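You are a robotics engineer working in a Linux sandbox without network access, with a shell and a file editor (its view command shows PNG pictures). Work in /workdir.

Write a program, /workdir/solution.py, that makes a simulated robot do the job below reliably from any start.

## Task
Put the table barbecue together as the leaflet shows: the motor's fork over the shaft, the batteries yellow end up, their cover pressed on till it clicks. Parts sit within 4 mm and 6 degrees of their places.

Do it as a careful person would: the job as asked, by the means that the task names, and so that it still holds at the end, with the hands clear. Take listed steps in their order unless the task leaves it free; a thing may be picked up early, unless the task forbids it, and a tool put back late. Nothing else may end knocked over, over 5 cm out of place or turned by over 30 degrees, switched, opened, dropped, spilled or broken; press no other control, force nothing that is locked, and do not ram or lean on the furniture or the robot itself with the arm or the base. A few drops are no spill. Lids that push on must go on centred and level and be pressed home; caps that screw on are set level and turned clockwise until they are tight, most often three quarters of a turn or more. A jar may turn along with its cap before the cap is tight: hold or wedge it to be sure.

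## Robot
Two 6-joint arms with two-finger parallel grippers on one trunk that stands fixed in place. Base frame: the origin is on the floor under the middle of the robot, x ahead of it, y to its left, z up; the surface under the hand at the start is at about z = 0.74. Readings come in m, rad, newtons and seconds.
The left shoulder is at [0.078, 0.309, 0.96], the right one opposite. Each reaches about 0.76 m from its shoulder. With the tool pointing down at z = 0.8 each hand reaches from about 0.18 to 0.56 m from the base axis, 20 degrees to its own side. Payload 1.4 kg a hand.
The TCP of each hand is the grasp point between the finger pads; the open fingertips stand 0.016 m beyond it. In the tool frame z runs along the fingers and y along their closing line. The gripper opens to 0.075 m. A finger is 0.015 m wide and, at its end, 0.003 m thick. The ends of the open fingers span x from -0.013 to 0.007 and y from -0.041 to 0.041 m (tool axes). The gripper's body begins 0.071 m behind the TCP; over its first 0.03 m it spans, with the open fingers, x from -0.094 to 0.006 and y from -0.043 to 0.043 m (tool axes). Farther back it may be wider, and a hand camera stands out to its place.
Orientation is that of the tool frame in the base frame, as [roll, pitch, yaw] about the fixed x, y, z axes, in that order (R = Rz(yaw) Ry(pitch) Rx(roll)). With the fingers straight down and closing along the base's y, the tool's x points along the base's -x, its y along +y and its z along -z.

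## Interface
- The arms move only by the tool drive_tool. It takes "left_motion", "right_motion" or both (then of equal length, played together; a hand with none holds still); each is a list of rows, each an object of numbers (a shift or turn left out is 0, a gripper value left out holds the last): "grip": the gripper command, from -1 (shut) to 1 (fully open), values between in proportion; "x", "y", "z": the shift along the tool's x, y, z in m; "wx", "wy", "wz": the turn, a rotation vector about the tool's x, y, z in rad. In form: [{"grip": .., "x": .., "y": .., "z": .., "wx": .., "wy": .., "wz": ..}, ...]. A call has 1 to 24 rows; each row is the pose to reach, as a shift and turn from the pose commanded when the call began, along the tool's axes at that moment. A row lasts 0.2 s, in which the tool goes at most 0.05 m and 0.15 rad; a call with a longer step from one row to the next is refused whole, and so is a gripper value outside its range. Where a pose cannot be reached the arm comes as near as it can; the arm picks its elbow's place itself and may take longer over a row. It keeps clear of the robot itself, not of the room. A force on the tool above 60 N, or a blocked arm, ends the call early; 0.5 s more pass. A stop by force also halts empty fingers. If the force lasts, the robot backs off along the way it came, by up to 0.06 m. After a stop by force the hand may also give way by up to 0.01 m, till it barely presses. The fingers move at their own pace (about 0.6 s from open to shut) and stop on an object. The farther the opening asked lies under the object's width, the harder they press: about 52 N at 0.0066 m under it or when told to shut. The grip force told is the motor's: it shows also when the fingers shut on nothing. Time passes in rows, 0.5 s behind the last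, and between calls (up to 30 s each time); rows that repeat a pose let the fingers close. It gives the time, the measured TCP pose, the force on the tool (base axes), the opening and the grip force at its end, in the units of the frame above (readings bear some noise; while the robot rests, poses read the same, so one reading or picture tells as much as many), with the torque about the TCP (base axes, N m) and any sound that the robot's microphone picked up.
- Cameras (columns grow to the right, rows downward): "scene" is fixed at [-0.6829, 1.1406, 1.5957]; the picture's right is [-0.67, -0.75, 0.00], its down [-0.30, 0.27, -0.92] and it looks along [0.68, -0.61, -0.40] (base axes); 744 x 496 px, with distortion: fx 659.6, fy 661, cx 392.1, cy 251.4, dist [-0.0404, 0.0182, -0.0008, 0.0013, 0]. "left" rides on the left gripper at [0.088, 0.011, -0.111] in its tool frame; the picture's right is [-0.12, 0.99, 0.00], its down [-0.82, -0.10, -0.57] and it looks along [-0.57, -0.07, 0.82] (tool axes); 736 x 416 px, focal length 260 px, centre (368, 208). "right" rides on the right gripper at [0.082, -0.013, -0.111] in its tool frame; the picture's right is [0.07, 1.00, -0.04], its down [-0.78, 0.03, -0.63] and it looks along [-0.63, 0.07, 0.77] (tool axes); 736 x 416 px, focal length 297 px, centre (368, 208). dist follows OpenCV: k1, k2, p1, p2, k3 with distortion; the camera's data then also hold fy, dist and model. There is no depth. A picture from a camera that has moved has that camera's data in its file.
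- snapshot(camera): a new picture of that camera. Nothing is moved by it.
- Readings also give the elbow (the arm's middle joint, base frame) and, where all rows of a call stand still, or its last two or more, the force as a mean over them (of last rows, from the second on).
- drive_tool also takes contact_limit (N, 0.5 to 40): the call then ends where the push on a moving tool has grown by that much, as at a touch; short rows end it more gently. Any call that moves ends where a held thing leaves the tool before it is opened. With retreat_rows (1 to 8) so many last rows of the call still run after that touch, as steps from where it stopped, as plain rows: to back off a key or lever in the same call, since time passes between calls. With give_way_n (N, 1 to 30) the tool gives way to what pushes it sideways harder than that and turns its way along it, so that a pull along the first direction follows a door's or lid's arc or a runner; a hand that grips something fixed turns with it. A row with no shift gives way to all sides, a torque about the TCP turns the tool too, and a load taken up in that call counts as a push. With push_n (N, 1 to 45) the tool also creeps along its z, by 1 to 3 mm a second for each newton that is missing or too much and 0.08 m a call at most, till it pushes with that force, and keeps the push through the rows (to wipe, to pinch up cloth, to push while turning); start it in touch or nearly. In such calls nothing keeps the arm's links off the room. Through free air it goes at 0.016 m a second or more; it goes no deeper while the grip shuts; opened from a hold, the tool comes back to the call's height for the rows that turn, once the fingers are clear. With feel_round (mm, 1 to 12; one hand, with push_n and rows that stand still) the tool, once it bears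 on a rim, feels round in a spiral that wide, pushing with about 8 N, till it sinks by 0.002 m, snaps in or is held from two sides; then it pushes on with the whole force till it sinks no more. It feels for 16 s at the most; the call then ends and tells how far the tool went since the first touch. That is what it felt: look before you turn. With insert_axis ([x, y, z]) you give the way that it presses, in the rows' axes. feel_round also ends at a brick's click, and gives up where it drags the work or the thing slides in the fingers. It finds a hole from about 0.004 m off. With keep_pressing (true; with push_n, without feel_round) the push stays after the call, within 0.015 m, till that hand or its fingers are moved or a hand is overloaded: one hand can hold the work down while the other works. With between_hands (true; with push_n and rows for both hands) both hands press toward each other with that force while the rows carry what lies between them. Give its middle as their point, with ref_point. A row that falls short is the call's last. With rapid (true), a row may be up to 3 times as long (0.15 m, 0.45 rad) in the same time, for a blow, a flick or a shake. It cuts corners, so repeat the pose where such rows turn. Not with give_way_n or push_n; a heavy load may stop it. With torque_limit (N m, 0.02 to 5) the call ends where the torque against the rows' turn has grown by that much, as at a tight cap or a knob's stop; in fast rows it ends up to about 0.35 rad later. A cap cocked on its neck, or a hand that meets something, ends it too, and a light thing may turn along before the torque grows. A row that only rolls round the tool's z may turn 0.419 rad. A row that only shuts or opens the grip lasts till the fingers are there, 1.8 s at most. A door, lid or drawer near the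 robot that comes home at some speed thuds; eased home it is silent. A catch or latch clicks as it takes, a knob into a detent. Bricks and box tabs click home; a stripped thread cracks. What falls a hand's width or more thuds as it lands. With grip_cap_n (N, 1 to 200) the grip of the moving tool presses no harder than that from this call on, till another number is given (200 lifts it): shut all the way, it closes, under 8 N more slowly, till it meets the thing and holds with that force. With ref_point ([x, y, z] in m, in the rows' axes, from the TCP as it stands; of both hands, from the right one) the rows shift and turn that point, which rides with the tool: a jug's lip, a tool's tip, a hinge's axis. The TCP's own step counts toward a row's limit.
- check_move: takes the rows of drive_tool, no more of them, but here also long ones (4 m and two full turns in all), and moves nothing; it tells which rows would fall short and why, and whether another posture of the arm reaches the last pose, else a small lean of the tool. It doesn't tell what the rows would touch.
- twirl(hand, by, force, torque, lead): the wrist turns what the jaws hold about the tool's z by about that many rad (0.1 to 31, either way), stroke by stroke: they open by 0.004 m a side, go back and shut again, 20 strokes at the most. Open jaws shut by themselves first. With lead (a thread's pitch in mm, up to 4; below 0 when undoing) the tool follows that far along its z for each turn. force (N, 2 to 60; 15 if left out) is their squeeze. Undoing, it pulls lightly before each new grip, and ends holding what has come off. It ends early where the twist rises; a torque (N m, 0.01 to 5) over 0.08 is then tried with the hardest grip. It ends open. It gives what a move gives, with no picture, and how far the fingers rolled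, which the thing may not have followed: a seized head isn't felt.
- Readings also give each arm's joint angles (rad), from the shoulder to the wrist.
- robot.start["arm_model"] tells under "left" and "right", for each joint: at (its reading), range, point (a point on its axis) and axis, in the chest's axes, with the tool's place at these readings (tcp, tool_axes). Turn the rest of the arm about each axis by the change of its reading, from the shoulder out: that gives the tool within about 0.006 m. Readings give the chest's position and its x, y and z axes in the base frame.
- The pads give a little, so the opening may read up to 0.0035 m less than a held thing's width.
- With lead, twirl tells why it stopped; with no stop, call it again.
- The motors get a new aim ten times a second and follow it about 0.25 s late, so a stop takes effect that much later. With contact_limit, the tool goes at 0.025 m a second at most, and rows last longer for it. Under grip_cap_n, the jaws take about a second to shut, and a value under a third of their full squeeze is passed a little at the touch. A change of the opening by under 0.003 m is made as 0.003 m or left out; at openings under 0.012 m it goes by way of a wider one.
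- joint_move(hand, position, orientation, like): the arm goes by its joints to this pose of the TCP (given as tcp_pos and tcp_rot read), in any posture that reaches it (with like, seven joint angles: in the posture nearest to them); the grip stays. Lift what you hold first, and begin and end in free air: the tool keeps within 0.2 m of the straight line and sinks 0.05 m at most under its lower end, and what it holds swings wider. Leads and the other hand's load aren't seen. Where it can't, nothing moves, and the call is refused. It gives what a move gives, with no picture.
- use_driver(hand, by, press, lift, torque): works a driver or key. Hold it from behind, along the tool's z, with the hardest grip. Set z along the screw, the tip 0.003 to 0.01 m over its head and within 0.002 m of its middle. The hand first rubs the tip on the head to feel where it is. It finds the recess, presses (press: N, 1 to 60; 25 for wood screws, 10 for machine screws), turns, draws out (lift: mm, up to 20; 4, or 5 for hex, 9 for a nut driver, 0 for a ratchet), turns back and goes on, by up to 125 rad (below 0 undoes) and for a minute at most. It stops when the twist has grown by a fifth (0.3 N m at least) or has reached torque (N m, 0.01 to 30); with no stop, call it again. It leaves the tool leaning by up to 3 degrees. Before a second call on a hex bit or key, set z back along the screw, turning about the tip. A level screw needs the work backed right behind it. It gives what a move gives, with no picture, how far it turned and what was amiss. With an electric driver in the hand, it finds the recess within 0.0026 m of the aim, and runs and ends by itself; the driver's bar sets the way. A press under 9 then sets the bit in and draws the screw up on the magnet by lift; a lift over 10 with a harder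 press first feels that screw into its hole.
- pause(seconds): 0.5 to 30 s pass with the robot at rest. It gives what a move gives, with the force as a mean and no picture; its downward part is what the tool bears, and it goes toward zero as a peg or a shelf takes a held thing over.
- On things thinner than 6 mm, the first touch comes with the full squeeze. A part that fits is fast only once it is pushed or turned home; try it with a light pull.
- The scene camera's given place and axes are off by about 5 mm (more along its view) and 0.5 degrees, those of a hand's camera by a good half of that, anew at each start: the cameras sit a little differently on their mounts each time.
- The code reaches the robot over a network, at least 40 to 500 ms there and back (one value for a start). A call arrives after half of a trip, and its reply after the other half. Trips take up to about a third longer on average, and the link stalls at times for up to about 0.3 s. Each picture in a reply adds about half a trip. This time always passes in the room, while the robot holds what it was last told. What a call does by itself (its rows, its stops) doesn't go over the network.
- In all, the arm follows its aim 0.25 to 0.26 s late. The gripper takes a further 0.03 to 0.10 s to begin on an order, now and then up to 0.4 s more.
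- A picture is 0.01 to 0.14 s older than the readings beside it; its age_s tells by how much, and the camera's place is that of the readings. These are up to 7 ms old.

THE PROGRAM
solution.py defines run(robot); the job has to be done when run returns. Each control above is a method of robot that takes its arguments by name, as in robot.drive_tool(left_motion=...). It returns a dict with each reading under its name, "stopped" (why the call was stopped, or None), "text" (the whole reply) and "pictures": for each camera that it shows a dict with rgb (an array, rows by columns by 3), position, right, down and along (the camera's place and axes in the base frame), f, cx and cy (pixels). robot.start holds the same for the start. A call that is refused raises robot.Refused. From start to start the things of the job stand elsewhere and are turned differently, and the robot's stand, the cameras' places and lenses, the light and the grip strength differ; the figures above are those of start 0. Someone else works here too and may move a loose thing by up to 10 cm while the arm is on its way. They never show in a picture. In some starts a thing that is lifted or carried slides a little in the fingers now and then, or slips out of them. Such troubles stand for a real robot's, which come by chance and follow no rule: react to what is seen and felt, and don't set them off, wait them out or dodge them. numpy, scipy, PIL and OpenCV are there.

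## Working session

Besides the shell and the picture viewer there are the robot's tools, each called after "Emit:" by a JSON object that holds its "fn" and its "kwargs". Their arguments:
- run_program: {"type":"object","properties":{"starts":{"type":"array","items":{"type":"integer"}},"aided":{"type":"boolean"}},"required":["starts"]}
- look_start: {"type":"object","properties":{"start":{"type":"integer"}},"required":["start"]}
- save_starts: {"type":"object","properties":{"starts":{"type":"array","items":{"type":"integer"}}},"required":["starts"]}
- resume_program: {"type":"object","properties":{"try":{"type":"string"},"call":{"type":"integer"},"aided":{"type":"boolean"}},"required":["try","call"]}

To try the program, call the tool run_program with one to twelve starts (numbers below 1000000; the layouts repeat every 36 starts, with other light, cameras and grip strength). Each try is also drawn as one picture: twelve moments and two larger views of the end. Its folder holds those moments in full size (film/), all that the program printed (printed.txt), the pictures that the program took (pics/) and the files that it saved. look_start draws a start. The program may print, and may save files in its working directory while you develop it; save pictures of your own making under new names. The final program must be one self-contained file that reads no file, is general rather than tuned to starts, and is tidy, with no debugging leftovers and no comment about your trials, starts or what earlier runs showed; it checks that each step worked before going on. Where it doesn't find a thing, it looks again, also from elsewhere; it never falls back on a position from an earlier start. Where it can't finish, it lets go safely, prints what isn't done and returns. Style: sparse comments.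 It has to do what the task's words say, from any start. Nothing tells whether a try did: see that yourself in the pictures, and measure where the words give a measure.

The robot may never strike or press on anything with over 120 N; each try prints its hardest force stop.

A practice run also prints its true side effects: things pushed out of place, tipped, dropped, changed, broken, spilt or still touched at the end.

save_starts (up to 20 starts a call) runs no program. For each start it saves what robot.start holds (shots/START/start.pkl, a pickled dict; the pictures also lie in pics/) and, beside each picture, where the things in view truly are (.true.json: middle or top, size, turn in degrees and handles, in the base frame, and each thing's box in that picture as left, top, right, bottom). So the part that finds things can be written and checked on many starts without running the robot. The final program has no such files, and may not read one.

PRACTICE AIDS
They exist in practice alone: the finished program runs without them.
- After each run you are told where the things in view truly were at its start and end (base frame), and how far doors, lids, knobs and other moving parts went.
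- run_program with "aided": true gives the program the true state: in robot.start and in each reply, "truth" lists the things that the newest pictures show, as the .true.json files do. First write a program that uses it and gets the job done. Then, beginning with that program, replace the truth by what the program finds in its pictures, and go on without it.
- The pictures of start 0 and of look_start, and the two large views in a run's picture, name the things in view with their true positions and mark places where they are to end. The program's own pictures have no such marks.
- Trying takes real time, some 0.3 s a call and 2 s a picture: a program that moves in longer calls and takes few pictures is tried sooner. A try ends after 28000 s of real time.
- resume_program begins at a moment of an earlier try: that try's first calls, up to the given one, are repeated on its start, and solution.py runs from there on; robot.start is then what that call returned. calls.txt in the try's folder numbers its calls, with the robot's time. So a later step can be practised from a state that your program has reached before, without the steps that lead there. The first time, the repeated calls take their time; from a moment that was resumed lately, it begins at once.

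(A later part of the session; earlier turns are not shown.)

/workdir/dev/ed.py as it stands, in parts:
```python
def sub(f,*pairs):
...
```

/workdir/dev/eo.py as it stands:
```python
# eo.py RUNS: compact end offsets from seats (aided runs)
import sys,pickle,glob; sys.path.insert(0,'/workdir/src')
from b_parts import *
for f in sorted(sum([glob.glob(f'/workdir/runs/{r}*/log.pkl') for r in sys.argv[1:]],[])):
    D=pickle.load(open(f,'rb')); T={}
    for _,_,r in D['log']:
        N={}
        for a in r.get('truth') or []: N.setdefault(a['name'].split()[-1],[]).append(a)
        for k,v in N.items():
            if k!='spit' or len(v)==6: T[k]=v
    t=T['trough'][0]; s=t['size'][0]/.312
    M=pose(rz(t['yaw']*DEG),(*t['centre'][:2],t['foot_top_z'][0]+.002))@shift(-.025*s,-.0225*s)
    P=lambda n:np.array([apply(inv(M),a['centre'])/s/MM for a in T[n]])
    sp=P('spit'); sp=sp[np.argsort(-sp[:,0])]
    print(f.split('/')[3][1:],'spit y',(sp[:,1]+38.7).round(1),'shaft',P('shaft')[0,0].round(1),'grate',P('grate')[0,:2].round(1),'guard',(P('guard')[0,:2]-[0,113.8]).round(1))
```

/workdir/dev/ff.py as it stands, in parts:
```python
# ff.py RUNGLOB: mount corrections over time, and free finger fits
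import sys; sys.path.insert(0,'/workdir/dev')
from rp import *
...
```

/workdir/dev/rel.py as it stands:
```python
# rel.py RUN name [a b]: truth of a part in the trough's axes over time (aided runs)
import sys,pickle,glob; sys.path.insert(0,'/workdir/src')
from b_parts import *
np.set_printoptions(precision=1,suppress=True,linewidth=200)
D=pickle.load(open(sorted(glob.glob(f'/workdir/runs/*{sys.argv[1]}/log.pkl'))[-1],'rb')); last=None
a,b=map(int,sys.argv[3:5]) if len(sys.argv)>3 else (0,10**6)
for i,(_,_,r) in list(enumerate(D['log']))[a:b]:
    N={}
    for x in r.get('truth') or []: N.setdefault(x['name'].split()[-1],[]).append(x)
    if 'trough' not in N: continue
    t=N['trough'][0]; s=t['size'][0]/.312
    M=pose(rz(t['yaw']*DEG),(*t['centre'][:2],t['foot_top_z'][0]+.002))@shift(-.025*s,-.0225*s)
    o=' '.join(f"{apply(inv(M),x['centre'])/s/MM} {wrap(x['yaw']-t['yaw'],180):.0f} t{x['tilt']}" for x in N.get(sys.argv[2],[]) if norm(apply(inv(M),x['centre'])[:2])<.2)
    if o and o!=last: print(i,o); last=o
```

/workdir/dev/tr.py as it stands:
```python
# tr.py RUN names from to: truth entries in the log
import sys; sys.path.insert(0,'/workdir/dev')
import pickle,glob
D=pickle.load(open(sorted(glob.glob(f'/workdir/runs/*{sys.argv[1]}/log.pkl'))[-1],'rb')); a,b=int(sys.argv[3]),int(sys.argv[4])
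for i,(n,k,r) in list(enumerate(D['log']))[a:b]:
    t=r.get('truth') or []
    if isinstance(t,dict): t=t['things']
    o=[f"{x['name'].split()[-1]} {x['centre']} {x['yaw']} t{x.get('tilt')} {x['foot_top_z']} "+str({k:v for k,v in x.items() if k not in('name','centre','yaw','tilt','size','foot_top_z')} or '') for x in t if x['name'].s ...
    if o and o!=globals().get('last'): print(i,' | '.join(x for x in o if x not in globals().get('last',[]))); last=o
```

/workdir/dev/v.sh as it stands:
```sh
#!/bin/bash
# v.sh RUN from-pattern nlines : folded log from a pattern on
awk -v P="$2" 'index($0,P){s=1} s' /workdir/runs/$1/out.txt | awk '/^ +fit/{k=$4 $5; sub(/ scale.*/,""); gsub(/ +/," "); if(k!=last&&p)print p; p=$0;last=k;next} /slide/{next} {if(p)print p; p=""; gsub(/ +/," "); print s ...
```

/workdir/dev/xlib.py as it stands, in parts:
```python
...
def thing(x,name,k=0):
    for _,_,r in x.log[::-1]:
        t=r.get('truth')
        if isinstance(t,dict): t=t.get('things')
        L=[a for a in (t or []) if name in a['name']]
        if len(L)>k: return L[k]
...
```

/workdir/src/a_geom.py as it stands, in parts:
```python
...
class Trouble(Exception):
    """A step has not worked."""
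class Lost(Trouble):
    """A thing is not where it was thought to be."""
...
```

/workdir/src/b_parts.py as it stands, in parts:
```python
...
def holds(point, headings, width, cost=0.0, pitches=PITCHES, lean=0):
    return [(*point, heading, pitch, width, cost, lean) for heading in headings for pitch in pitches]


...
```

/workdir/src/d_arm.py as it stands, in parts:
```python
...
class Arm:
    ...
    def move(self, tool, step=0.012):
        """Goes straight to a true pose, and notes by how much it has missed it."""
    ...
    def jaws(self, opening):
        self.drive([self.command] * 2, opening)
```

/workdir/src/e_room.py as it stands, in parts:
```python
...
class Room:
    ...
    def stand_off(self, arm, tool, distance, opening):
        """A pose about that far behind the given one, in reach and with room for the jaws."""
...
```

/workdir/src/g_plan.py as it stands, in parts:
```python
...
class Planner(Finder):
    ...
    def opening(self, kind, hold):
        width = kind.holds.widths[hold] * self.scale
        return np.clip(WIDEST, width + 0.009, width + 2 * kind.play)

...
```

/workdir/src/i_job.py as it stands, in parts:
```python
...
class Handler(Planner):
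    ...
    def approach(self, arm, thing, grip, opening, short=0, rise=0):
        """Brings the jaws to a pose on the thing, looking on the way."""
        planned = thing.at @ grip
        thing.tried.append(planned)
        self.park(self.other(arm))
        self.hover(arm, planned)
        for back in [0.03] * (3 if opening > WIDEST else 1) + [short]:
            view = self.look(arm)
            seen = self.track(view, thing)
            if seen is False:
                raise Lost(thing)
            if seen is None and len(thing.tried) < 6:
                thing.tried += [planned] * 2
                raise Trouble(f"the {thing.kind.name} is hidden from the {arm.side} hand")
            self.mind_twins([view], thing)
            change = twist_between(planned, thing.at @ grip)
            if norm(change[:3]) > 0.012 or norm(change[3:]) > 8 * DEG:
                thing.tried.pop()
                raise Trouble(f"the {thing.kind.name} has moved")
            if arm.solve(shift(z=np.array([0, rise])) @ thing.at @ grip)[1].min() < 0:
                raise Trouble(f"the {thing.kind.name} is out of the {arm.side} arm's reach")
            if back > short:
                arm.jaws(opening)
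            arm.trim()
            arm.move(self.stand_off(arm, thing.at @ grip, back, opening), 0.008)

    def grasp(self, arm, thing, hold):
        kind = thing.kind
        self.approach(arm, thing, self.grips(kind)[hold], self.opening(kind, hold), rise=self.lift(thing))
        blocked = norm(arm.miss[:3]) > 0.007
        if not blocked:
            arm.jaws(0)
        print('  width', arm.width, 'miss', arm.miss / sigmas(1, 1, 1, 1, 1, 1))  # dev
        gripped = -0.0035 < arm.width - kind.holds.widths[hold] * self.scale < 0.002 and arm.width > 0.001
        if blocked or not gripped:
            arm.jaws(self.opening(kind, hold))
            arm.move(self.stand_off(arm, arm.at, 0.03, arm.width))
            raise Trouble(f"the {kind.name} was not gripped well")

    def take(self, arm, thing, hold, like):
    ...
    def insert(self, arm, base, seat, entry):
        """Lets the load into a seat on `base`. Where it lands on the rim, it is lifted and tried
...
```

Emit:
{"fn": "run_program", "kwargs": {"starts": [216,183,184,193,212,215,182,185], "aided": true}}

```text
start 216: the program ran to its end; ended at 998 s after 615 calls; force stops 0; side effects: none; picture: runs/038_start216/film.png
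truly, at the start (base frame, m): barbecue trough middle [0.64, -0.092, 0.82], turned -173.0 degrees; charcoal grate middle [0.388, -0.016, 0.767], turned -106.0 degrees; notched spit rest middle [0.466, -0.328, 0.776], turned 1.0 degrees; notched spit rest middle [0.465, -0.287, 0.776], turned 1.0 degrees; brass worm shaft middle [0.378, -0.399, 0.761], turned -6.0 degrees; red spit motor middle [0.331, -0.204, 0.772], turned -109.0 degrees; blue battery middle [0.459, -0.206, 0.763], turned -28.0 degrees; blue battery middle [0.414, -0.559, 0.763], turned 86.0 degrees; cogged spit middle [0.473, 0.387, 0.763], turned -99.0 degrees; cogged spit middle [0.466, 0.343, 0.763], turned -99.0 degrees; cogged spit middle [0.46, 0.297, 0.763], turned -99.0 degrees; cogged spit middle [0.453, 0.253, 0.763], turned -99.0 degrees; cogged spit middle [0.446, 0.207, 0.763], turned -99.0 degrees; cogged spit middle [0.439, 0.163, 0.763], turned -99.0 degrees; red cog guard middle [0.435, -0.487, 0.752], turned 4.0 degrees; battery cover middle [0.626, -0.415, 0.754], turned 26.0 degrees
truly, at the end (base frame, m): barbecue trough middle [0.472, -0.021, 0.82], turned -165.0 degrees; charcoal grate middle [0.491, 0.006, 0.814], turned -165.0 degrees; notched spit rest middle [0.472, 0.078, 0.853], turned 14.0 degrees; notched spit rest middle [0.51, -0.065, 0.853], turned 15.0 degrees; red spit motor middle [0.366, -0.123, 0.843], turned -165.0 degrees; cogged spit middle [0.574, 0.066, 0.871], turned -166.0 degrees; cogged spit middle [0.537, 0.056, 0.871], turned -166.0 degrees; cogged spit middle [0.5, 0.046, 0.871], turned -165.0 degrees; cogged spit middle [0.464, 0.037, 0.871], turned -165.0 degrees; cogged spit middle [0.428, 0.028, 0.871], turned -166.0 degrees; cogged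 spit middle [0.391, 0.018, 0.871], turned -166.0 degrees; red cog guard middle [0.519, -0.102, 0.901], turned 15.0 degrees; battery cover middle [0.361, -0.124, 0.883], turned -166.0 degrees; shaft block middle [0.378, -0.398, 0.751], turned -96.0 degrees; slotted block middle [0.466, -0.309, 0.751], turned -89.0 degrees; spit rack middle [0.493, 0.27, 0.753], turned -99.0 degrees
drag:r8/8>-119 grate:r17@40 c c c drag:r7/7>-166 grate:r16@30 rest:r38@30 rest:r39@40 ? shaft:r81@20 motor:r14@10 battery:r68@0 cover:r17@40 press34! spit:l3@10 spit:l4@20 spit:l5@30 c c spit:l6@40 spit:l8@52 guard:r115@30 The barbecue is put together. 1806s

start 183: the program ran to its end; ended at 1069 s after 710 calls; force stops 0; side effects: none; picture: runs/038_start183/film.png
truly, at the start (base frame, m): barbecue trough middle [0.632, -0.027, 0.816], turned -179.0 degrees; charcoal grate middle [0.366, 0.049, 0.762], turned -91.0 degrees; notched spit rest middle [0.424, -0.299, 0.771], turned 5.0 degrees; notched spit rest middle [0.421, -0.257, 0.771], turned 5.0 degrees; brass worm shaft middle [0.49, -0.377, 0.756], turned -8.0 degrees; red spit motor middle [0.382, -0.125, 0.767], turned -82.0 degrees; blue battery middle [0.511, -0.5, 0.759], turned 148.0 degrees; blue battery middle [0.734, -0.401, 0.759], turned 175.0 degrees; cogged spit middle [0.482, 0.448, 0.758], turned -98.0 degrees; cogged spit middle [0.476, 0.402, 0.758], turned -98.0 degrees; cogged spit middle [0.469, 0.356, 0.758], turned -98.0 degrees; cogged spit middle [0.463, 0.31, 0.758], turned -98.0 degrees; cogged spit middle [0.456, 0.264, 0.758], turned -98.0 degrees; cogged spit middle [0.45, 0.218, 0.758], turned -98.0 degrees; red cog guard middle [0.425, -0.436, 0.747], turned -2.0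 degrees; battery cover middle [0.601, -0.271, 0.749], turned 99.0 degrees
truly, at the end (base frame, m): barbecue trough middle [0.427, 0.018, 0.816], turned -175.0 degrees; charcoal grate middle [0.449, 0.044, 0.811], turned -175.0 degrees; notched spit rest middle [0.444, 0.118, 0.85], turned 5.0 degrees; notched spit rest middle [0.457, -0.031, 0.85], turned 5.0 degrees; brass worm shaft middle [0.458, -0.053, 0.846], turned 5.0 degrees; red spit motor middle [0.304, -0.066, 0.84], turned -175.0 degrees; cogged spit middle [0.543, 0.09, 0.868], turned -175.0 degrees; cogged spit middle [0.505, 0.083, 0.868], turned -175.0 degrees; cogged spit middle [0.466, 0.081, 0.868], turned -175.0 degrees; cogged spit middle [0.428, 0.078, 0.868], turned -175.0 degrees; cogged spit middle [0.389, 0.075, 0.868], turned -175.0 degrees; cogged spit middle [0.35, 0.072, 0.868], turned -175.0 degrees; red cog guard middle [0.461, -0.07, 0.899], turned 5.0 degrees; battery cover middle [0.298, -0.066, 0.88], turned -176.0 degrees; shaft block middle [0.49, -0.376, 0.746], turned -98.0 degrees; slotted block middle [0.423, -0.279, 0.746], turned -85.0 degrees
drag:r4/4>-162 grate:r17@40 c drag:r13/13>-172 grate:l15@20 c rest:r37@20 rest:r40@47 shaft:r80@10 c aside motor:r2@0 motor:r14@10 battery:r90@0 battery:r206@52 cover:r15@20 x x x x x x x x x x x x press14! spit:l2@0 spit:l3@10 spit:l4@20 spit:l5@30 c c spit:l8@52 slid-0 slid3 guard:r103@20 The barbecue is put together. 1896s

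start 184: the program ran to its end; ended at 1117 s after 664 calls; force stops 0; side effects: none; picture: runs/038_start184/film.png
truly, at the start (base frame, m): barbecue trough middle [0.689, -0.099, 0.821], turned -9.0 degrees; charcoal grate middle [0.322, -0.029, 0.767], turned -86.0 degrees; notched spit rest middle [0.346, -0.307, 0.776], turned 7.0 degrees; notched spit rest middle [0.341, -0.265, 0.776], turned 7.0 degrees; brass worm shaft middle [0.398, -0.389, 0.761], turned -177.0 degrees; red spit motor middle [0.458, -0.116, 0.772], turned 100.0 degrees; blue battery middle [0.264, -0.206, 0.763], turned 23.0 degrees; blue battery middle [0.638, -0.515, 0.763], turned -168.0 degrees; cogged spit middle [0.445, 0.458, 0.763], turned -77.0 degrees; cogged spit middle [0.455, 0.414, 0.763], turned -77.0 degrees; cogged spit middle [0.465, 0.368, 0.763], turned -77.0 degrees; cogged spit middle [0.475, 0.323, 0.763], turned -77.0 degrees; cogged spit middle [0.485, 0.278, 0.763], turned -77.0 degrees; cogged spit middle [0.495, 0.234, 0.763], turned -77.0 degrees; red cog guard middle [0.393, -0.505, 0.752], turned -12.0 degrees; battery cover middle [0.795, -0.274, 0.754], turned -141.0 degrees
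truly, at the end (base frame, m): barbecue trough middle [0.358, -0.029, 0.821], turned -171.0 degrees; charcoal grate middle [0.38, -0.002, 0.815], turned -171.0 degrees; notched spit rest middle [0.368, 0.07, 0.854], turned 10.0 degrees; notched spit rest middle [0.392, -0.076, 0.854], turned 9.0 degrees; brass worm shaft middle [0.395, -0.096, 0.85], turned -171.0 degrees; red spit motor middle [0.243, -0.123, 0.844], turned -171.0 degrees; cogged spit middle [0.468, 0.048, 0.872], turned -171.0 degrees; cogged spit middle [0.431, 0.042, 0.872], turned -171.0 degrees; cogged spit middle [0.393, 0.037, 0.872], turned -171.0 degrees; cogged spit middle [0.355, 0.031, 0.872], turned -171.0 degrees; cogged spit middle [0.317, 0.024, 0.872], turned -171.0 degrees; cogged spit middle [0.279, 0.018, 0.872], turned -171.0 degrees; red cog guard middle [0.399, -0.114, 0.902], turned 9.0 degrees; battery cover middle [0.238, -0.124, 0.884], turned 9.0 degrees; shaft block middle [0.398, -0.39, 0.751], turned -87.0 degrees; slotted block middle [0.344, -0.284, 0.751], turned -84.0 degrees
drag:r10/10>-36 grate:l5@30 aside motor:r3@10 drag:l16/16>-174 grate:l14@10 c c rest:r36@10 rest:r37@20 slid20 slid-18 shaft:r79@0 motor:r13@0 battery:r79@0 [battery is hidden from the right hand #319] battery:r79@0 battery:r194@47 pullbattery cover[ 0.   1.5 -0.7 -2.2 -0.1 -1.6][-0.15 -0.01 -0.  ] cover:r19@52 press22! spit:l2@0 spit:l3@10 c spit:l3@10 c spit:l3@10 spit:l4@20 guard:r102@10 The barbecue is put together. 2001s

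start 193: the program ran to its end; ended at 1195 s after 680 calls; force stops 0; side effects: none; picture: runs/038_start193/film.png
truly, at the start (base frame, m): barbecue trough middle [0.735, -0.023, 0.827], turned -3.0 degrees; charcoal grate middle [0.346, -0.022, 0.772], turned -89.0 degrees; notched spit rest middle [0.407, -0.314, 0.781], turned 6.0 degrees; notched spit rest middle [0.402, -0.271, 0.781], turned 6.0 degrees; brass worm shaft middle [0.39, -0.415, 0.766], turned -167.0 degrees; red spit motor middle [0.378, -0.192, 0.777], turned -89.0 degrees; blue battery middle [0.603, -0.277, 0.768], turned 46.0 degrees; blue battery middle [0.506, -0.155, 0.768], turned -12.0 degrees; cogged spit middle [0.356, 0.421, 0.767], turned -82.0 degrees; cogged spit middle [0.363, 0.375, 0.767], turned -82.0 degrees; cogged spit middle [0.37, 0.327, 0.767], turned -82.0 degrees; cogged spit middle [0.377, 0.28, 0.767], turned -81.0 degrees; cogged spit middle [0.383, 0.234, 0.767], turned -82.0 degrees; cogged spit middle [0.39, 0.187, 0.767], turned -82.0 degrees; red cog guard middle [0.488, -0.549, 0.756], turned -8.0 degrees; battery cover middle [0.756, -0.289, 0.758], turned 20.0 degrees
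truly, at the end (base frame, m): barbecue trough middle [0.431, 0.004, 0.827], turned -161.0 degrees; charcoal grate middle [0.447, 0.034, 0.821], turned -161.0 degrees; notched spit rest middle [0.422, 0.107, 0.861], turned 19.0 degrees; notched spit rest middle [0.472, -0.038, 0.861], turned 19.0 degrees; brass worm shaft middle [0.48, -0.058, 0.857], turned -161.0 degrees; red spit motor middle [0.33, -0.109, 0.851], turned -161.0 degrees; cogged spit middle [0.529, 0.103, 0.88], turned -161.0 degrees; cogged spit middle [0.491, 0.09, 0.88], turned -161.0 degrees; cogged spit middle [0.454, 0.077, 0.88], turned -161.0 degrees; cogged spit middle [0.416, 0.064, 0.88], turned -161.0 degrees; cogged spit middle [0.38, 0.052, 0.88], turned -161.0 degrees; cogged spit middle [0.342, 0.039, 0.88], turned -161.0 degrees; red cog guard middle [0.485, -0.075, 0.911], turned 19.0 degrees; battery cover middle [0.324, -0.111, 0.892], turned -160.0 degrees; shaft block middle [0.39, -0.413, 0.755], turned -77.0 degrees; spit rack middle [0.411, 0.31, 0.757], turned -82.0 degrees
drag:r8/8>-20 grate:l6@40 c c c drag:l12/20>-158 drag:l9/9>-165 grate:l15@20 rest:r37@20 ? rest:r39@40 shaft:r81@20 c c c motor:r15@20 battery:r68@0 battery:r93@30 pullbattery cover[ 0.1  1.3 -0.6 -1.9 -0.6 -1.8][-0.15 -0.   -0.  ] cover:r1@-15 press22! spit:l2@0 c spit:l2@0 c spit:l3@10 c spit:l3@10 spit:l4@20 c spit:l5@30 c slid2 guard:r147@20 The barbecue is put together. 2103s

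start 212: the program ran to its end; ended at 1190 s after 698 calls; force stops 0; side effects: none; picture: runs/038_start212/film.png
truly, at the start (base frame, m): barbecue trough middle [0.671, 0.022, 0.813], turned -9.0 degrees; charcoal grate middle [0.359, 0.114, 0.76], turned 161.0 degrees; notched spit rest middle [0.331, -0.244, 0.768], turned -10.0 degrees; notched spit rest middle [0.339, -0.203, 0.768], turned -10.0 degrees; brass worm shaft middle [0.298, -0.31, 0.754], turned 178.0 degrees; red spit motor middle [0.373, -0.117, 0.764], turned 70.0 degrees; blue battery middle [0.536, -0.15, 0.756], turned 28.0 degrees; blue battery middle [0.278, -0.46, 0.756], turned -1.0 degrees; cogged spit middle [0.514, 0.524, 0.755], turned -95.0 degrees; cogged spit middle [0.51, 0.478, 0.755], turned -95.0 degrees; cogged spit middle [0.506, 0.432, 0.755], turned -95.0 degrees; cogged spit middle [0.502, 0.386, 0.755], turned -95.0 degrees; cogged spit middle [0.499, 0.339, 0.755], turned -95.0 degrees; cogged spit middle [0.495, 0.294, 0.755], turned -95.0 degrees; red cog guard middle [0.387, -0.379, 0.744], turned 4.0 degrees; battery cover middle [0.622, -0.232, 0.746], turned 15.0 degrees
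truly, at the end (base frame, m): barbecue trough middle [0.367, 0.015, 0.813], turned -169.0 degrees; charcoal grate middle [0.386, 0.043, 0.808], turned 10.0 degrees; notched spit rest middle [0.402, -0.032, 0.847], turned 11.0 degrees; notched spit rest middle [0.375, 0.116, 0.847], turned 11.0 degrees; brass worm shaft middle [0.406, -0.052, 0.843], turned -169.0 degrees; red spit motor middle [0.254, -0.082, 0.836], turned -169.0 degrees; cogged spit middle [0.476, 0.095, 0.865], turned -170.0 degrees; cogged spit middle [0.438, 0.089, 0.865], turned -170.0 degrees; cogged spit middle [0.401, 0.082, 0.865], turned -170.0 degrees; cogged spit middle [0.363, 0.076, 0.865], turned -169.0 degrees; cogged spit middle [0.324, 0.068, 0.865], turned -170.0 degrees; cogged spit middle [0.287, 0.061, 0.865], turned -170.0 degrees; red cog guard middle [0.41, -0.069, 0.895], turned 11.0 degrees; battery cover middle [0.248, -0.083, 0.877], turned 10.0 degrees; shaft block middle [0.298, -0.311, 0.743], turned -92.0 degrees; slotted block middle [0.335, -0.224, 0.743], turned -100.0 degrees
drag:l5/5>-18 grate:l6@40 slid3 drag:l11/25>-163 drag:l15/15>-170 grate:l14@10 c c rest:r36@10 rest:r38@30 shaft:r79@0 motor:r35@0 [motor LOST #278] found[ 31 -41   2   1   0  14] motor:r35@0 battery:r92@20 battery:r167@0 ? pullbattery cover[ 0.1  1.1 -0.6 -1.  -0.2 -2. ][-0.12 -0.01 -0.  ] cover:r13@0 x x x press28! spit:l2@0 spit:l3@10 spit:l4@20 guard:r157@10 The barbecue is put together. 2073s

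start 215: the program ran to its end; ended at 1355 s after 657 calls; force stops 0; side effects: none; picture: runs/038_start215/film.png
truly, at the start (base frame, m): barbecue trough middle [0.685, -0.089, 0.819], turned -21.0 degrees; charcoal grate middle [0.317, -0.037, 0.766], turned -99.0 degrees; notched spit rest middle [0.342, -0.328, 0.775], turned -12.0 degrees; notched spit rest middle [0.349, -0.29, 0.775], turned -12.0 degrees; brass worm shaft middle [0.364, -0.399, 0.761], turned 166.0 degrees; red spit motor middle [0.457, -0.104, 0.771], turned -120.0 degrees; blue battery middle [0.458, 0.073, 0.763], turned 92.0 degrees; blue battery middle [0.386, -0.227, 0.763], turned 152.0 degrees; cogged spit middle [0.455, 0.436, 0.762], turned -89.0 degrees; cogged spit middle [0.456, 0.391, 0.762], turned -89.0 degrees; cogged spit middle [0.456, 0.346, 0.762], turned -89.0 degrees; cogged spit middle [0.457, 0.3, 0.762], turned -89.0 degrees; cogged spit middle [0.457, 0.255, 0.762], turned -89.0 degrees; cogged spit middle [0.458, 0.209, 0.762], turned -89.0 degrees; red cog guard middle [0.343, -0.545, 0.751], turned 160.0 degrees; battery cover middle [0.668, -0.291, 0.753], turned -78.0 degrees
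truly, at the end (base frame, m): barbecue trough middle [0.368, -0.077, 0.819], turned -176.0 degrees; charcoal grate middle [0.391, -0.053, 0.814], turned -176.0 degrees; notched spit rest middle [0.395, -0.127, 0.852], turned 4.0 degrees; notched spit rest middle [0.386, 0.019, 0.852], turned 4.0 degrees; brass worm shaft middle [0.397, -0.148, 0.848], turned -176.0 degrees; red spit motor middle [0.246, -0.158, 0.842], turned -176.0 degrees; cogged spit middle [0.482, -0.01, 0.87], turned -177.0 degrees; cogged spit middle [0.444, -0.015, 0.87], turned -176.0 degrees; cogged spit middle [0.407, -0.017, 0.87], turned -176.0 degrees; cogged spit middle [0.369, -0.019, 0.87], turned -176.0 degrees; cogged spit middle [0.331, -0.02, 0.87], turned -176.0 degrees; cogged spit middle [0.294, -0.023, 0.87], turned -176.0 degrees; battery cover middle [0.241, -0.158, 0.882], turned 5.0 degrees; shaft block middle [0.364, -0.4, 0.75], turned -104.0 degrees; slotted block middle [0.345, -0.31, 0.75], turned -102.0 degrees; spit rack middle [0.493, 0.323, 0.752], turned -89.0 degrees
drag:r8/16>-129 drag:r9/9>-126 grate:r16@30 slid13 slid6 c c c aside motor:r25@10 drag:r14/14>-178 grate:r14@10 rest:r36@10 rest:r37@20 shaft:r79@0 motor:r14@10 [motor is hidden from the right hand #291] motor:r35@0 battery:l50@40 battery:r79@0 cover:r17@40 press14! spit:l3@10 c spit:l3@10 spit:l4@20 spit:l5@30 spit:l6@40 guard:r68@0 The barbecue is put together. 2218s

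start 182: the program ran to its end; ended at 1105 s after 702 calls; force stops 0; side effects: none; picture: runs/038_start182/film.png
truly, at the start (base frame, m): barbecue trough middle [0.538, 0.03, 0.818], turned -117.0 degrees; charcoal grate middle [0.268, 0.082, 0.764], turned -95.0 degrees; notched spit rest middle [0.348, -0.247, 0.772], turned 2.0 degrees; notched spit rest middle [0.347, -0.204, 0.772], turned 2.0 degrees; brass worm shaft middle [0.342, -0.324, 0.757], turned 170.0 degrees; red spit motor middle [0.262, -0.102, 0.768], turned -81.0 degrees; blue battery middle [0.527, -0.181, 0.76], turned 171.0 degrees; blue battery middle [0.358, -0.095, 0.76], turned 161.0 degrees; cogged spit middle [0.378, 0.496, 0.759], turned -98.0 degrees; cogged spit middle [0.371, 0.45, 0.759], turned -98.0 degrees; cogged spit middle [0.365, 0.404, 0.759], turned -98.0 degrees; cogged spit middle [0.359, 0.358, 0.759], turned -98.0 degrees; cogged spit middle [0.352, 0.312, 0.759], turned -98.0 degrees; cogged spit middle [0.346, 0.266, 0.759], turned -98.0 degrees; red cog guard middle [0.375, -0.461, 0.748], turned -158.0 degrees; battery cover middle [0.645, -0.223, 0.75], turned 90.0 degrees
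truly, at the end (base frame, m): barbecue trough middle [0.422, 0.087, 0.818], turned -159.0 degrees; charcoal grate middle [0.437, 0.117, 0.812], turned -159.0 degrees; notched spit rest middle [0.463, 0.046, 0.852], turned 21.0 degrees; notched spit rest middle [0.41, 0.188, 0.852], turned 21.0 degrees; brass worm shaft middle [0.471, 0.027, 0.847], turned -159.0 degrees; red spit motor middle [0.327, -0.029, 0.841], turned -159.0 degrees; cogged spit middle [0.514, 0.186, 0.869], turned -159.0 degrees; cogged spit middle [0.477, 0.173, 0.869], turned -159.0 degrees; cogged spit middle [0.441, 0.16, 0.869], turned -159.0 degrees; cogged spit middle [0.406, 0.146, 0.869], turned -159.0 degrees; cogged spit middle [0.369, 0.132, 0.869], turned -159.0 degrees; cogged spit middle [0.334, 0.117, 0.869], turned -160.0 degrees; red cog guard middle [0.477, 0.01, 0.9], turned -159.0 degrees; battery cover middle [0.322, -0.031, 0.882], turned -159.0 degrees; spit rack middle [0.399, 0.376, 0.749], turned -98.0 degrees; shaft block middle [0.342, -0.323, 0.747], turned -100.0 degrees
grate:r17@40 x c drag:l7/7>-162 grate:l14@10 c rest:r38@30 rest:r39@40 shaft:r81@20 c motor:r13@0 battery:r79@0 [battery is hidden from the right hand #329] battery:r79@0 cover:r17@40 x x press34! spit:l2@0 spit:l3@10 spit:l4@20 guard:r137@30 [cog guard has moved #603] guard:r137@30 [cog guard was not gripped well #614] guard:r159@30 [cog guard was not gripped well #626] guard:r170@30 [cog guard has moved #632] guard:r170@30 [cog guard has moved #641] guard:r148@30 [cog guard was not gripped well #653] guard:r170@30 [cog guard was not gripped well #666] guard:r170@30 [cog guard has moved #672] guard:r159@30 The barbecue is put together. 1955s

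start 185: the program ran to its end; ended at 952 s after 604 calls; force stops 0; side effects: none; picture: runs/038_start185/film.png
truly, at the start (base frame, m): barbecue trough middle [0.564, -0.016, 0.825], turned -105.0 degrees; charcoal grate middle [0.367, 0.063, 0.772], turned -93.0 degrees; notched spit rest middle [0.355, -0.287, 0.781], turned 16.0 degrees; notched spit rest middle [0.342, -0.244, 0.781], turned 16.0 degrees; brass worm shaft middle [0.454, -0.379, 0.767], turned -5.0 degrees; red spit motor middle [0.339, -0.109, 0.777], turned 172.0 degrees; blue battery middle [0.397, -0.526, 0.769], turned 79.0 degrees; blue battery middle [0.698, -0.187, 0.769], turned 85.0 degrees; cogged spit middle [0.555, 0.433, 0.768], turned -111.0 degrees; cogged spit middle [0.539, 0.39, 0.768], turned -111.0 degrees; cogged spit middle [0.522, 0.348, 0.768], turned -111.0 degrees; cogged spit middle [0.506, 0.307, 0.768], turned -111.0 degrees; cogged spit middle [0.49, 0.264, 0.768], turned -111.0 degrees; cogged spit middle [0.474, 0.222, 0.768], turned -111.0 degrees; red cog guard middle [0.336, -0.425, 0.757], turned -5.0 degrees; battery cover middle [0.59, -0.499, 0.759], turned -97.0 degrees
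truly, at the end (base frame, m): barbecue trough middle [0.449, 0.0, 0.825], turned -129.0 degrees; charcoal grate middle [0.446, 0.031, 0.819], turned -129.0 degrees; notched spit rest middle [0.39, 0.079, 0.858], turned 51.0 degrees; notched spit rest middle [0.503, -0.013, 0.858], turned 51.0 degrees; brass worm shaft middle [0.518, -0.028, 0.854], turned 51.0 degrees; red spit motor middle [0.425, -0.144, 0.848], turned -129.0 degrees; cogged spit middle [0.478, 0.129, 0.875], turned -129.0 degrees; cogged spit middle [0.454, 0.1, 0.875], turned -129.0 degrees; cogged spit middle [0.431, 0.07, 0.875], turned -129.0 degrees; cogged spit middle [0.406, 0.041, 0.875], turned -129.0 degrees; cogged spit middle [0.383, 0.012, 0.875], turned -129.0 degrees; cogged spit middle [0.36, -0.018, 0.875], turned -129.0 degrees; red cog guard middle [0.533, -0.037, 0.905], turned 51.0 degrees; battery cover middle [0.422, -0.148, 0.887], turned -129.0 degrees; shaft block middle [0.454, -0.378, 0.756], turned -95.0 degrees; slotted block middle [0.349, -0.266, 0.756], turned -74.0 degrees
grate:l28@40 slid25 c c drag:l7/7>-132 grate:r16@30 rest:r38@30 rest:r37@20 shaft:r82@30 motor:r15@20 battery:r189@0 ? battery:r95@47 cover:r5@30 x press6! spit:l3@10 c spit:l4@20 guard:r94@40 The barbecue is put together. 1721s
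```

```bash
cd /workdir; python dev/eo.py 038 2>&1 | tail -9; python dev/rel.py 038_start215 guard 630 660 | tail -3; W=150 X="down\|over\|trough" dev/v.sh 038_start182 "NOTE guard:r137" 60; python dev/tr.py 038_start182 guard 595 690 | cut -c1-80 | awk '{k=$3 $4 $5 $6; if(k!=p)print; p=k}'
```

```text
38_start182 spit y [2.  0.6 0.8 0.2 1.  2.1] shaft 0.9 grate [0.4 0. ] guard [ 1.4 -0.3]
38_start183 spit y [ 0.9  1.3  1.7  2.   3.4 -0.2] shaft 0.4 grate [ 0.9 -1.4] guard [-1.1 -1. ]
38_start184 spit y [2.2 2.2 1.3 1.3 2.3 2.2] shaft -1.1 grate [-1.  -0.8] guard [-2.3 -0.6]
38_start185 spit y [2.  1.  0.6 1.8 0.8 1.2] shaft 2.8 grate [2.3 0.2] guard [ 0.3 -0.7]
38_start193 spit y [0.5 0.6 0.9 1.  0.8 0.9] shaft -0.6 grate [ 0.7 -0.1] guard [ 0.2 -1. ]
38_start212 spit y [0.6 0.8 0.4 1.7 1.9 3.3] shaft -0.6 grate [ 0.9 -1.4] guard [-1.3 -0.3]
38_start215 spit y [1.  0.6 2.3 2.9 3.5 1.2] shaft 0.6 grate [-0.1 -0.3] guard [0.7 0.3]
38_start216 spit y [1.6 1.5 2.2 2.8 2.7 2.6] shaft 1.3 grate [-0.8  1. ] guard [0.2 0.6]
648 [  0.7 114.1 169.3] 0 t1
649 [  0.7 114.1 164.2] 0 t1
652 [  0.7 114.1 164.2] 0 t0
NOTE guard:r137@30 601
 fit 3698 pic 602 cog guard 0.59/875 d [-17. 40. 0.1 0.1 0. 0.4]
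NOTE [the cog guard has moved #603] 603
STATE 602
 cost 0.6 0.6
NOTE guard:r137@30 605
 fit 3702 pic 606 cog guard 0.69/810 d [-2.4 0.3 1.2 -0.1 0. -0.1]
 fit 3704 pic 609 cog guard 0.70/863 d [-1.1 0.1 -0.3 -0. -0. 0.1]
 width 0.0 miss [-0.3 -0.02 0.05 0.28 -0.29 0.29]
NOTE [the cog guard was not gripped well #614] 614
STATE 613
 cost 0.6 0.6
NOTE guard:r159@30 617
 fit 3708 pic 618 cog guard 0.61/1018 d [ 0.3 0.1 -0.2 0. 0. -0.1]
 fit 3710 pic 621 cog guard 0.67/1090 d [-2.7 -0.3 -0.1 0.1 0.1 0.1]
 width 0.0 miss [ 0.27 0.4 0.34 -0.01 -0.59 -0.13]
NOTE [the cog guard was not gripped well #626] 626
STATE 625
 cost 0.8 0.6
NOTE guard:r170@30 629
 fit 3714 pic 631 cog guard 0.47/1199 d [-18.2 -9.2 0.9 -0.1 -0.1 -0.1]
NOTE [the cog guard has moved #632] 632
STATE 631
 cost 0.7 0.6
NOTE guard:r170@30 635
 fit 3718 pic 637 cog guard 0.53/1229 d [-9.2 -3.9 0.5 -0.1 -0. 0. ]
 fit 3720 pic 640 cog guard 0.58/1362 d [-10.5 -4.5 0.1 -0.1 -0. -0. ]
NOTE [the cog guard has moved #641] 641
STATE 640
 cost 0.7 0.6
NOTE guard:r148@30 644
 fit 3724 pic 645 cog guard 0.67/853 d [-5.3 -2. -0.2 0.1 0. -0.1]
 fit 3726 pic 648 cog guard 0.59/857 d [-4.7 -0.3 -0.3 0. 0. 0.2]
 width 0.0 miss [ 0.72 -0.28 0.45 0.03 -0.21 0.09]
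NOTE [the cog guard was not gripped well #653] 653
STATE 652
 cost 0.8 0.6
NOTE guard:r170@30 656
 fit 3730 pic 658 cog guard 0.61/1222 d [-6.8 -3.3 0.6 -0.2 -0. -0.1]
 fit 3732 pic 661 cog guard 0.62/1425 d [-5. -2.6 -0. -0.1 0. -0. ]
 width 0.0 miss [ 0.11 0.3 -0.3 0. -0.12 -0.37]
NOTE [the cog guard was not gripped well #666] 666
STATE 665
 cost 0.8 0.6
NOTE guard:r170@30 670
 fit 3736 pic 671 cog guard 0.85/1116 d [ -9.5 -19.9 0.6 -0. 0.1 -0.2]
NOTE [the cog guard has moved #672] 672
STATE 671
 cost 0.8 0.6
NOTE guard:r159@30 674
 fit 3740 pic 675 cog guard 0.76/987 d [ 0.3 -1.8 -0. 0. 0. 0. ]
 fit 3742 pic 678 cog guard 0.81/1061 d [ 0.4 1.1 0.1 0.1 -0. 0.1]
 width 0.0177 miss [ 0.06 -0.04 -0.05 -0.31 0.01 0.25]
 offset [ 0.64 0.06 -0.69 0.01 -0.08 0.31]
 fit 3743 pic 681 cog guard 0.83/1109 d [ 0.1 0.4 -0.1 0.3 0. -0.4]
 fit 3779 pic 683 cog guard 0.80/1105 d [-0.3 -0.4 0.2 -0. -0. -0.1]
STATE 683
 fit 3817 pic 686 cog guard 0.77/1215 d [-0.1 0. -0.1 0.3 0. -0. ]
 fit 3855 pic 688 cog guard 0.78/1214 d [-0.1 0. -0.1 0.2 0. -0. ]
 fit 3893 pic 696 cog guard 0.80/1216 d [-0. 0.1 -0.1 0.1 -0. 0. ]
595 guard [0.375, -0.461, 0.748] -158.0 t0 [0.735, 0.761] 
601 guard [0.308, -0.441, 0.748] -158.0 t0 [0.735, 0.761] 
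662 guard [0.308, -0.442, 0.748] -158.0 t0 [0.735, 0.761] 
663 guard [0.319, -0.454, 0.748] -158.0 t0 [0.735, 0.761] 
680 guard [0.319, -0.453, 0.748] -158.0 t0 [0.736, 0.761] 
682 guard [0.318, -0.453, 0.765] -158.0 t0 [0.752, 0.777] 
684 guard [0.49, -0.044, 0.935] -158.0 t2 [0.918, 0.952] 
685 guard [0.478, 0.01, 0.933] -159.0 t1 [0.92, 0.947] 
686 guard [0.478, 0.01, 0.934] -159.0 t0 [0.92, 0.947] 
687 guard [0.477, 0.01, 0.926] -159.0 t1 [0.912, 0.939] 
689 guard [0.478, 0.01, 0.924] -159.0 t1 [0.911, 0.938] 
```

View /workdir/runs/038_start215/film.png

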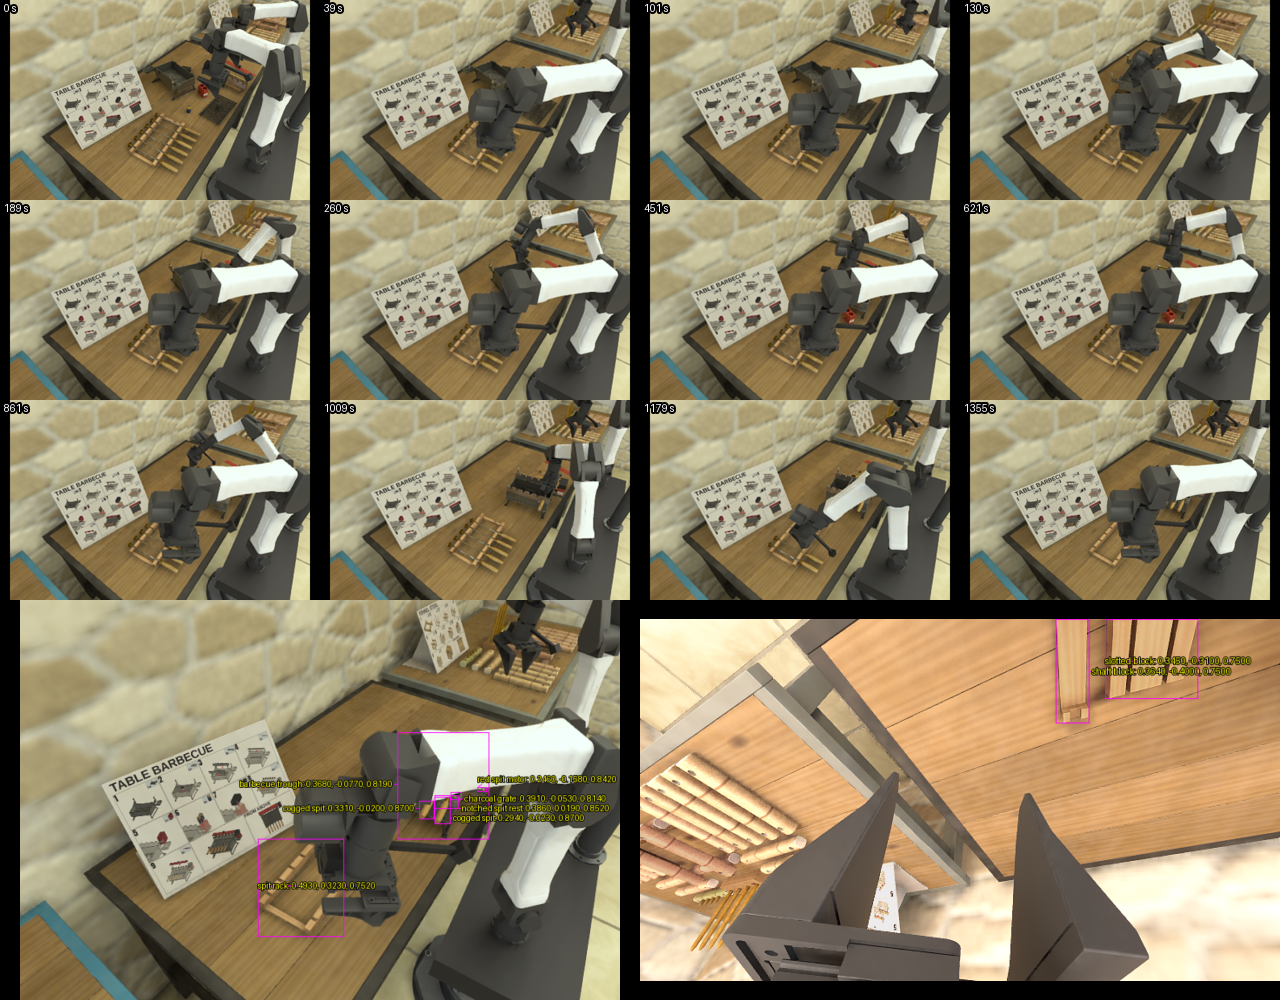

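```bash
cd /workdir && cat > /tmp/e.py <<'EOF'
import sys; sys.path.insert(0,'/workdir/dev')
from ed import sub
sub('src/i_job.py',
'''                raise Trouble(f"the {thing.kind.name} has moved")
''','''                raise Lost(thing) if norm(change[:3]) > 0.02 else Trouble(f"the {thing.kind.name} has moved")
''',
'''        if blocked or not gripped:
            arm.jaws(self.opening(kind, hold))
            arm.move(self.stand_off(arm, arm.at, 0.03, arm.width))
            raise Trouble(f"the {kind.name} was not gripped well")
''','''        if blocked or empty or not gripped:
            arm.jaws(self.opening(kind, hold))
            arm.move(self.stand_off(arm, arm.at, 0.03, arm.width))
            raise Lost(thing) if empty else Trouble(f"the {kind.name} was not gripped well")
''',
'''        gripped = -0.0035 < arm.width - kind.holds.widths[hold] * self.scale < 0.002 and arm.width > 0.001
''','''        empty = arm.width < 0.001
        gripped = -0.0035 < arm.width - kind.holds.widths[hold] * self.scale < 0.002
''')
EOF
python /tmp/e.py; W=140 X="trough" dev/v.sh 038_start183 "NOTE cover" 130 | awk '/down/{d=$0;next} /NOTE x|lowered/{print d} {print}' | awk '/ over/{o=$0;next} {if(o)print o; o=""; print}' | cut -c1-100 | head -70; python dev/rel.py 038_start183 cover 395 490 | awk 'NR%2' | tr '\n' ';' | tr -s ' '; python dev/rel.py 038_start183 motor 395 490 | awk 'NR%3==1' | tr '\n' ';' | tr -s ' '
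```

```text
NOTE cover:r15@20 379
 fit 2335 pic 380 battery cover 0.77/369 d [ 1. -0.8 -1.3 0. -0.2 -0.2]
 fit 2337 pic 383 battery cover 0.79/413 d [ 0.6 0.1 -0.6 0.1 -0.3 -0.1]
 width 0.041 miss [ 0.35 -0.3 0.94 0.12 0.2 -0.1 ]
 offset [ 0.47 1. -0.32 0.08 0.11 -0.21]
 fit 2338 pic 386 battery cover 0.82/333 d [ 1.9 0.5 2.1 0.1 -0.5 -0.1]
 fit 2374 pic 388 battery cover 0.81/332 d [ 0.6 0.2 0. -0. -0.3 0. ]
STATE 388
 fit 2378 pic 391 motor 0.68/318 d [-0.1 0.2 0.1 -0.1 -0.1 0.3]
 fit 2414 pic 391 battery cover 0.74/326 d [-0.1 0.2 0. -0.1 -0. 0. ]
 over [-0. -0.] [-0.02 0.22 41.79 0.21 -0.09 -0.07] miss [ 0.08 -0.18 1.56 -0.21 0.07 -0.07] [0.7 0.
 fit 2418 pic 393 motor 0.68/333 d [-0.2 -0.2 -0.1 0.1 0. 0.3]
 fit 2454 pic 393 battery cover 0.72/327 d [ 0. -0.1 0.1 -0.1 -0. 0. ]
 over [-0. -0.] [ 0.2 -0.11 30.25 -0.17 0.25 -0.09] miss [-0.29 0.02 -0.87 0.21 -0.23 -0.1 ] [1. 0.7
 down 0 [-1.1 -0.25 4.48 0.52 -0.07 -0.04] [ 0.4 -1.1 14.8]
NOTE x 404
 over [-0.8 0.4] [-0.64 -0.25 8.8 -0.08 0.02 0.23] miss [-0.23 0.63 -1.18 0.07 -0.02 0.23] [-2.9 -1.
 down 0 [-0.59 3.67 3.87 1.08 0.16 0.54] [-0.1 -0.7 11.6]
NOTE x 409
 fit 2458 pic 410 motor 0.72/277 d [ 0.2 0.6 0.1 -0.2 -0.2 0.3]
 fit 2494 pic 410 battery cover 0.78/327 d [ 0. -0.1 0. -0.1 0. 0. ]
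 over [-0. 1.2] [ 0.12 0.63 10.44 -0.37 -0.16 0.35] miss [-0.07 0.38 0.37 0.31 0.19 0.38] [-0.2 -0.7
 fit 2498 pic 415 motor 0.74/189 d [-0.2 1.2 0.2 -0.4 -0.1 0.1]
 fit 2534 pic 415 battery cover 0.79/327 d [-0. 0.1 0. 0.1 -0.1 0.1]
 down 0 [-0.94 2.23 3.44 0.91 0.43 0.5 ] [-1.8 -4. 9.4]
 lowered [ 0.7 -0.3 3.9 -1.5 -0.2 0.4]
 down 0 [-0.94 2.23 3.44 0.91 0.43 0.5 ] [-1.8 -4. 9.4]
NOTE x 416
 over [ 0.4 -1.2] [ 0.39 -1.88 9.89 -0.1 -0.14 0.23] miss [-0. 0.65 -0.15 0.06 0.14 0.24] [-0.5 -1.2
 down 0 [-0.18 -0.03 3.9 0.06 0.09 -0.17] [-0.5 -0.5 12.9]
NOTE x 421
 fit 2538 pic 422 motor 0.70/300 d [ 0.3 -0.6 -0.2 0.6 0.1 0.2]
 fit 2574 pic 422 battery cover 0.77/327 d [ 0. -0.1 -0. 0. 0.1 -0. ]
 over [ 1.2 -0.4] [ 0.43 -0.53 10.22 0.1 0.1 0.15] miss [ 0.72 0.24 0.25 -0.1 -0.11 0.14] [ 1. -1. 1
 down 0 [-0.74 0.28 4.41 0.17 -0.02 0.28] [ 0.9 -1.8 15.4]
NOTE x 427
 over [-1.2 0.8] [-1.27 0.69 9.81 -0.03 -0.06 -0.04] miss [ 0.08 0.11 -0.21 0.03 0.06 -0.03] [-0.5 -
 down 0 [-1.18 0.34 4.26 0.3 0.15 0.1 ] [ 0.9 -1.3 13.7]
NOTE x 432
 fit 2578 pic 433 motor 0.75/324 d [-0.3 -0.2 -0.1 0.1 -0. -0. ]
 fit 2614 pic 433 battery cover 0.79/327 d [ 0. -0.1 0. -0.1 -0. 0. ]
 over [1.2 0.8] [ 0.69 0.62 10.2 0.15 0.03 0.24] miss [ 0.47 0.29 0.21 -0.17 -0.05 0.23] [-0.3 0.4 0
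 down 0 [-0.19 0.61 4.17 0.28 0.01 0.18] [-0.1 -3.1 11.6]
NOTE x 438
 over [-0.8 -1.2] [-1.29 -1.17 9.72 0.09 0.14 -0.19] miss [ 0.42 0.06 -0.23 -0.05 -0.15 -0.21] [-0.2
 down 0 [-0.04 0.18 4.33 0.16 -0.01 -0.17] [-0.2 -1.5 13.2]
NOTE x 443
 fit 2618 pic 444 motor 0.72/278 d [-0.2 0.1 -0. 0. 0.1 0. ]
 fit 2654 pic 444 battery cover 0.76/327 d [ 0. -0.1 0. -0. 0. 0. ]
 over [ 1.6 -0.4] [ 1.26 -0.61 10.65 0.02 0.17 -0.12] miss [ 0.25 0.25 0.7 0.01 -0.16 -0.13] [1.1 0.
 down 0 [ 2.09 0.98 4.27 0.18 -0.68 -0.21] [-0.8 -3.5 8.9]
NOTE x 449
 over [-0.4 1.6] [-1.03 2.03 9.81 0.16 0.23 -0.3 ] miss [ 0.57 -0.31 -0.12 -0.11 -0.23 -0.32] [0.1 0
 down 0 [-0.99 1.02 4.05 0.81 0.2 0.2 ] [ 0.3 -1.6 11.1]
NOTE x 454
 fit 2658 pic 455 motor 0.76/270 d [ 0.5 -0.2 -0. -0.2 -0.1 0.1]
 fit 2694 pic 455 battery cover 0.77/327 d [ 0. -0. 0. -0. -0. 0.]
 over [0.4 1.6] [ 0.85 1.1 10.36 -0.28 -0.09 0.15] miss [-0.45 0.33 0.32 0.26 0.11 0.17] [-0.4 0.2 0
 down 0 [-0.81 1.68 4.19 0.74 0.33 0.18] [ 0.4 -0.6 12.1]
NOTE x 460
 over [2. 0.4] [ 2.26 -0.12 10.03 -0.13 -0.07 0.17] miss [-0.28 0.45 0.01 0.11 0.09 0.18] [ 1.2 -0.3
 down 0 [-0.74 0.5 4.28 0.21 0.21 0.16] [ 0.9 -2.4 15.4]
NOTE x 465
 fit 2698 pic 466 motor 0.73/266 d [ 0.1 -0.1 -0. -0.1 -0.1 -0.1]
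 fit 2734 pic 466 battery cover 0.77/327 d [ 0. -0. 0. -0. -0. 0.]
 over [-0.4 -1.2] [-0.85 -2.09 10.58 0.05 0.39 -0.1 ] miss [ 0.17 0.99 0.72 0.02 -0.39 -0.13] [ 0.1 
 fit 2738 pic 471 motor 0.74/159 d [ 0.1 -0.2 -0.1 0.1 -0.1 0. ]
 fit 2774 pic 471 battery cover 0.77/327 d [-0.1 0.3 -0.1 0.1 -0. 0. ]
 down 0 [-0.3 0.55 0.09 -0.11 -0.29 -0.2 ] [-0.4 -0.2 2.5]
 lowered [-0.1 -1.6 0. 0.1 0.3 -0.1]
395 [161.6 96.6 176.4] 0 t1;397 [161.6 97.6 168.5] 0 t1;399 [161.6 96.6 160.5] 0 t1;401 [161.6 96.6 152.5] 0 t1;405 [160.6 96.7 160.5] 0 t0;407 [160.6 96.7 152.5] 1 t0;409 [160.6 96.7 164.5] 1 t0;412 [160.6 96.7 158.5] 1 t0;414 [160.4 94.7 151.5] 1 t1;417 [160.3 93.7 160.5] 0 t1;419 [161.3 93.6 152.5] 0 t1;421 [161.3 93.6 164.5] 0 t1;424 [160.5 95.7 157.5] 1 t1;427 [161.5 95.6 163.5] 1 t1;429 [159.5 95.8 157.5] 1 t1;431 [159.5 95.8 152.5] 0 t0;434 [161.6 97.6 159.5] 1 t1;436 [160.6 96.7 153.5] 1 t1;438 [161.6 96.6 164.5] 1 t1;440 [159.4 94.8 156.5] 0 t1;443 [159.4 94.8 164.5] 0 t1;446 [161.5 95.6 157.5] 0 t1;448 [159.4 94.8 151.5] 0 t1;450 [160.6 96.7 162.5] 0 t1;452 [160.7 97.7 152.5] 1 t1;454 [160.6 96.7 163.5] 0 t0;457 [160.7 97.7 157.5] 1 t0;459 [160.5 95.7 152.5] 1 t1;461 [162.6 97.5 160.5] 1 t0;463 [162.5 95.5 152.5] 1 t1;465 [162.5 95.5 164.5] 1 t0;468 [159.3 93.8 157.5] 0 t1;470 [160.4 94.7 147.5] 0 t1;483 [160.5 95.7 146.5] -1 t0;395 [154.5 96.2 105.7] 0 t0;414 [155.3 94.1 106.7] 0 t3;438 [155.4 95.1 105.7] 0 t0;453 [154.4 95.2 105.7] 0 t1;460 [154.4 95.2 105.7] 0 t0;
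```

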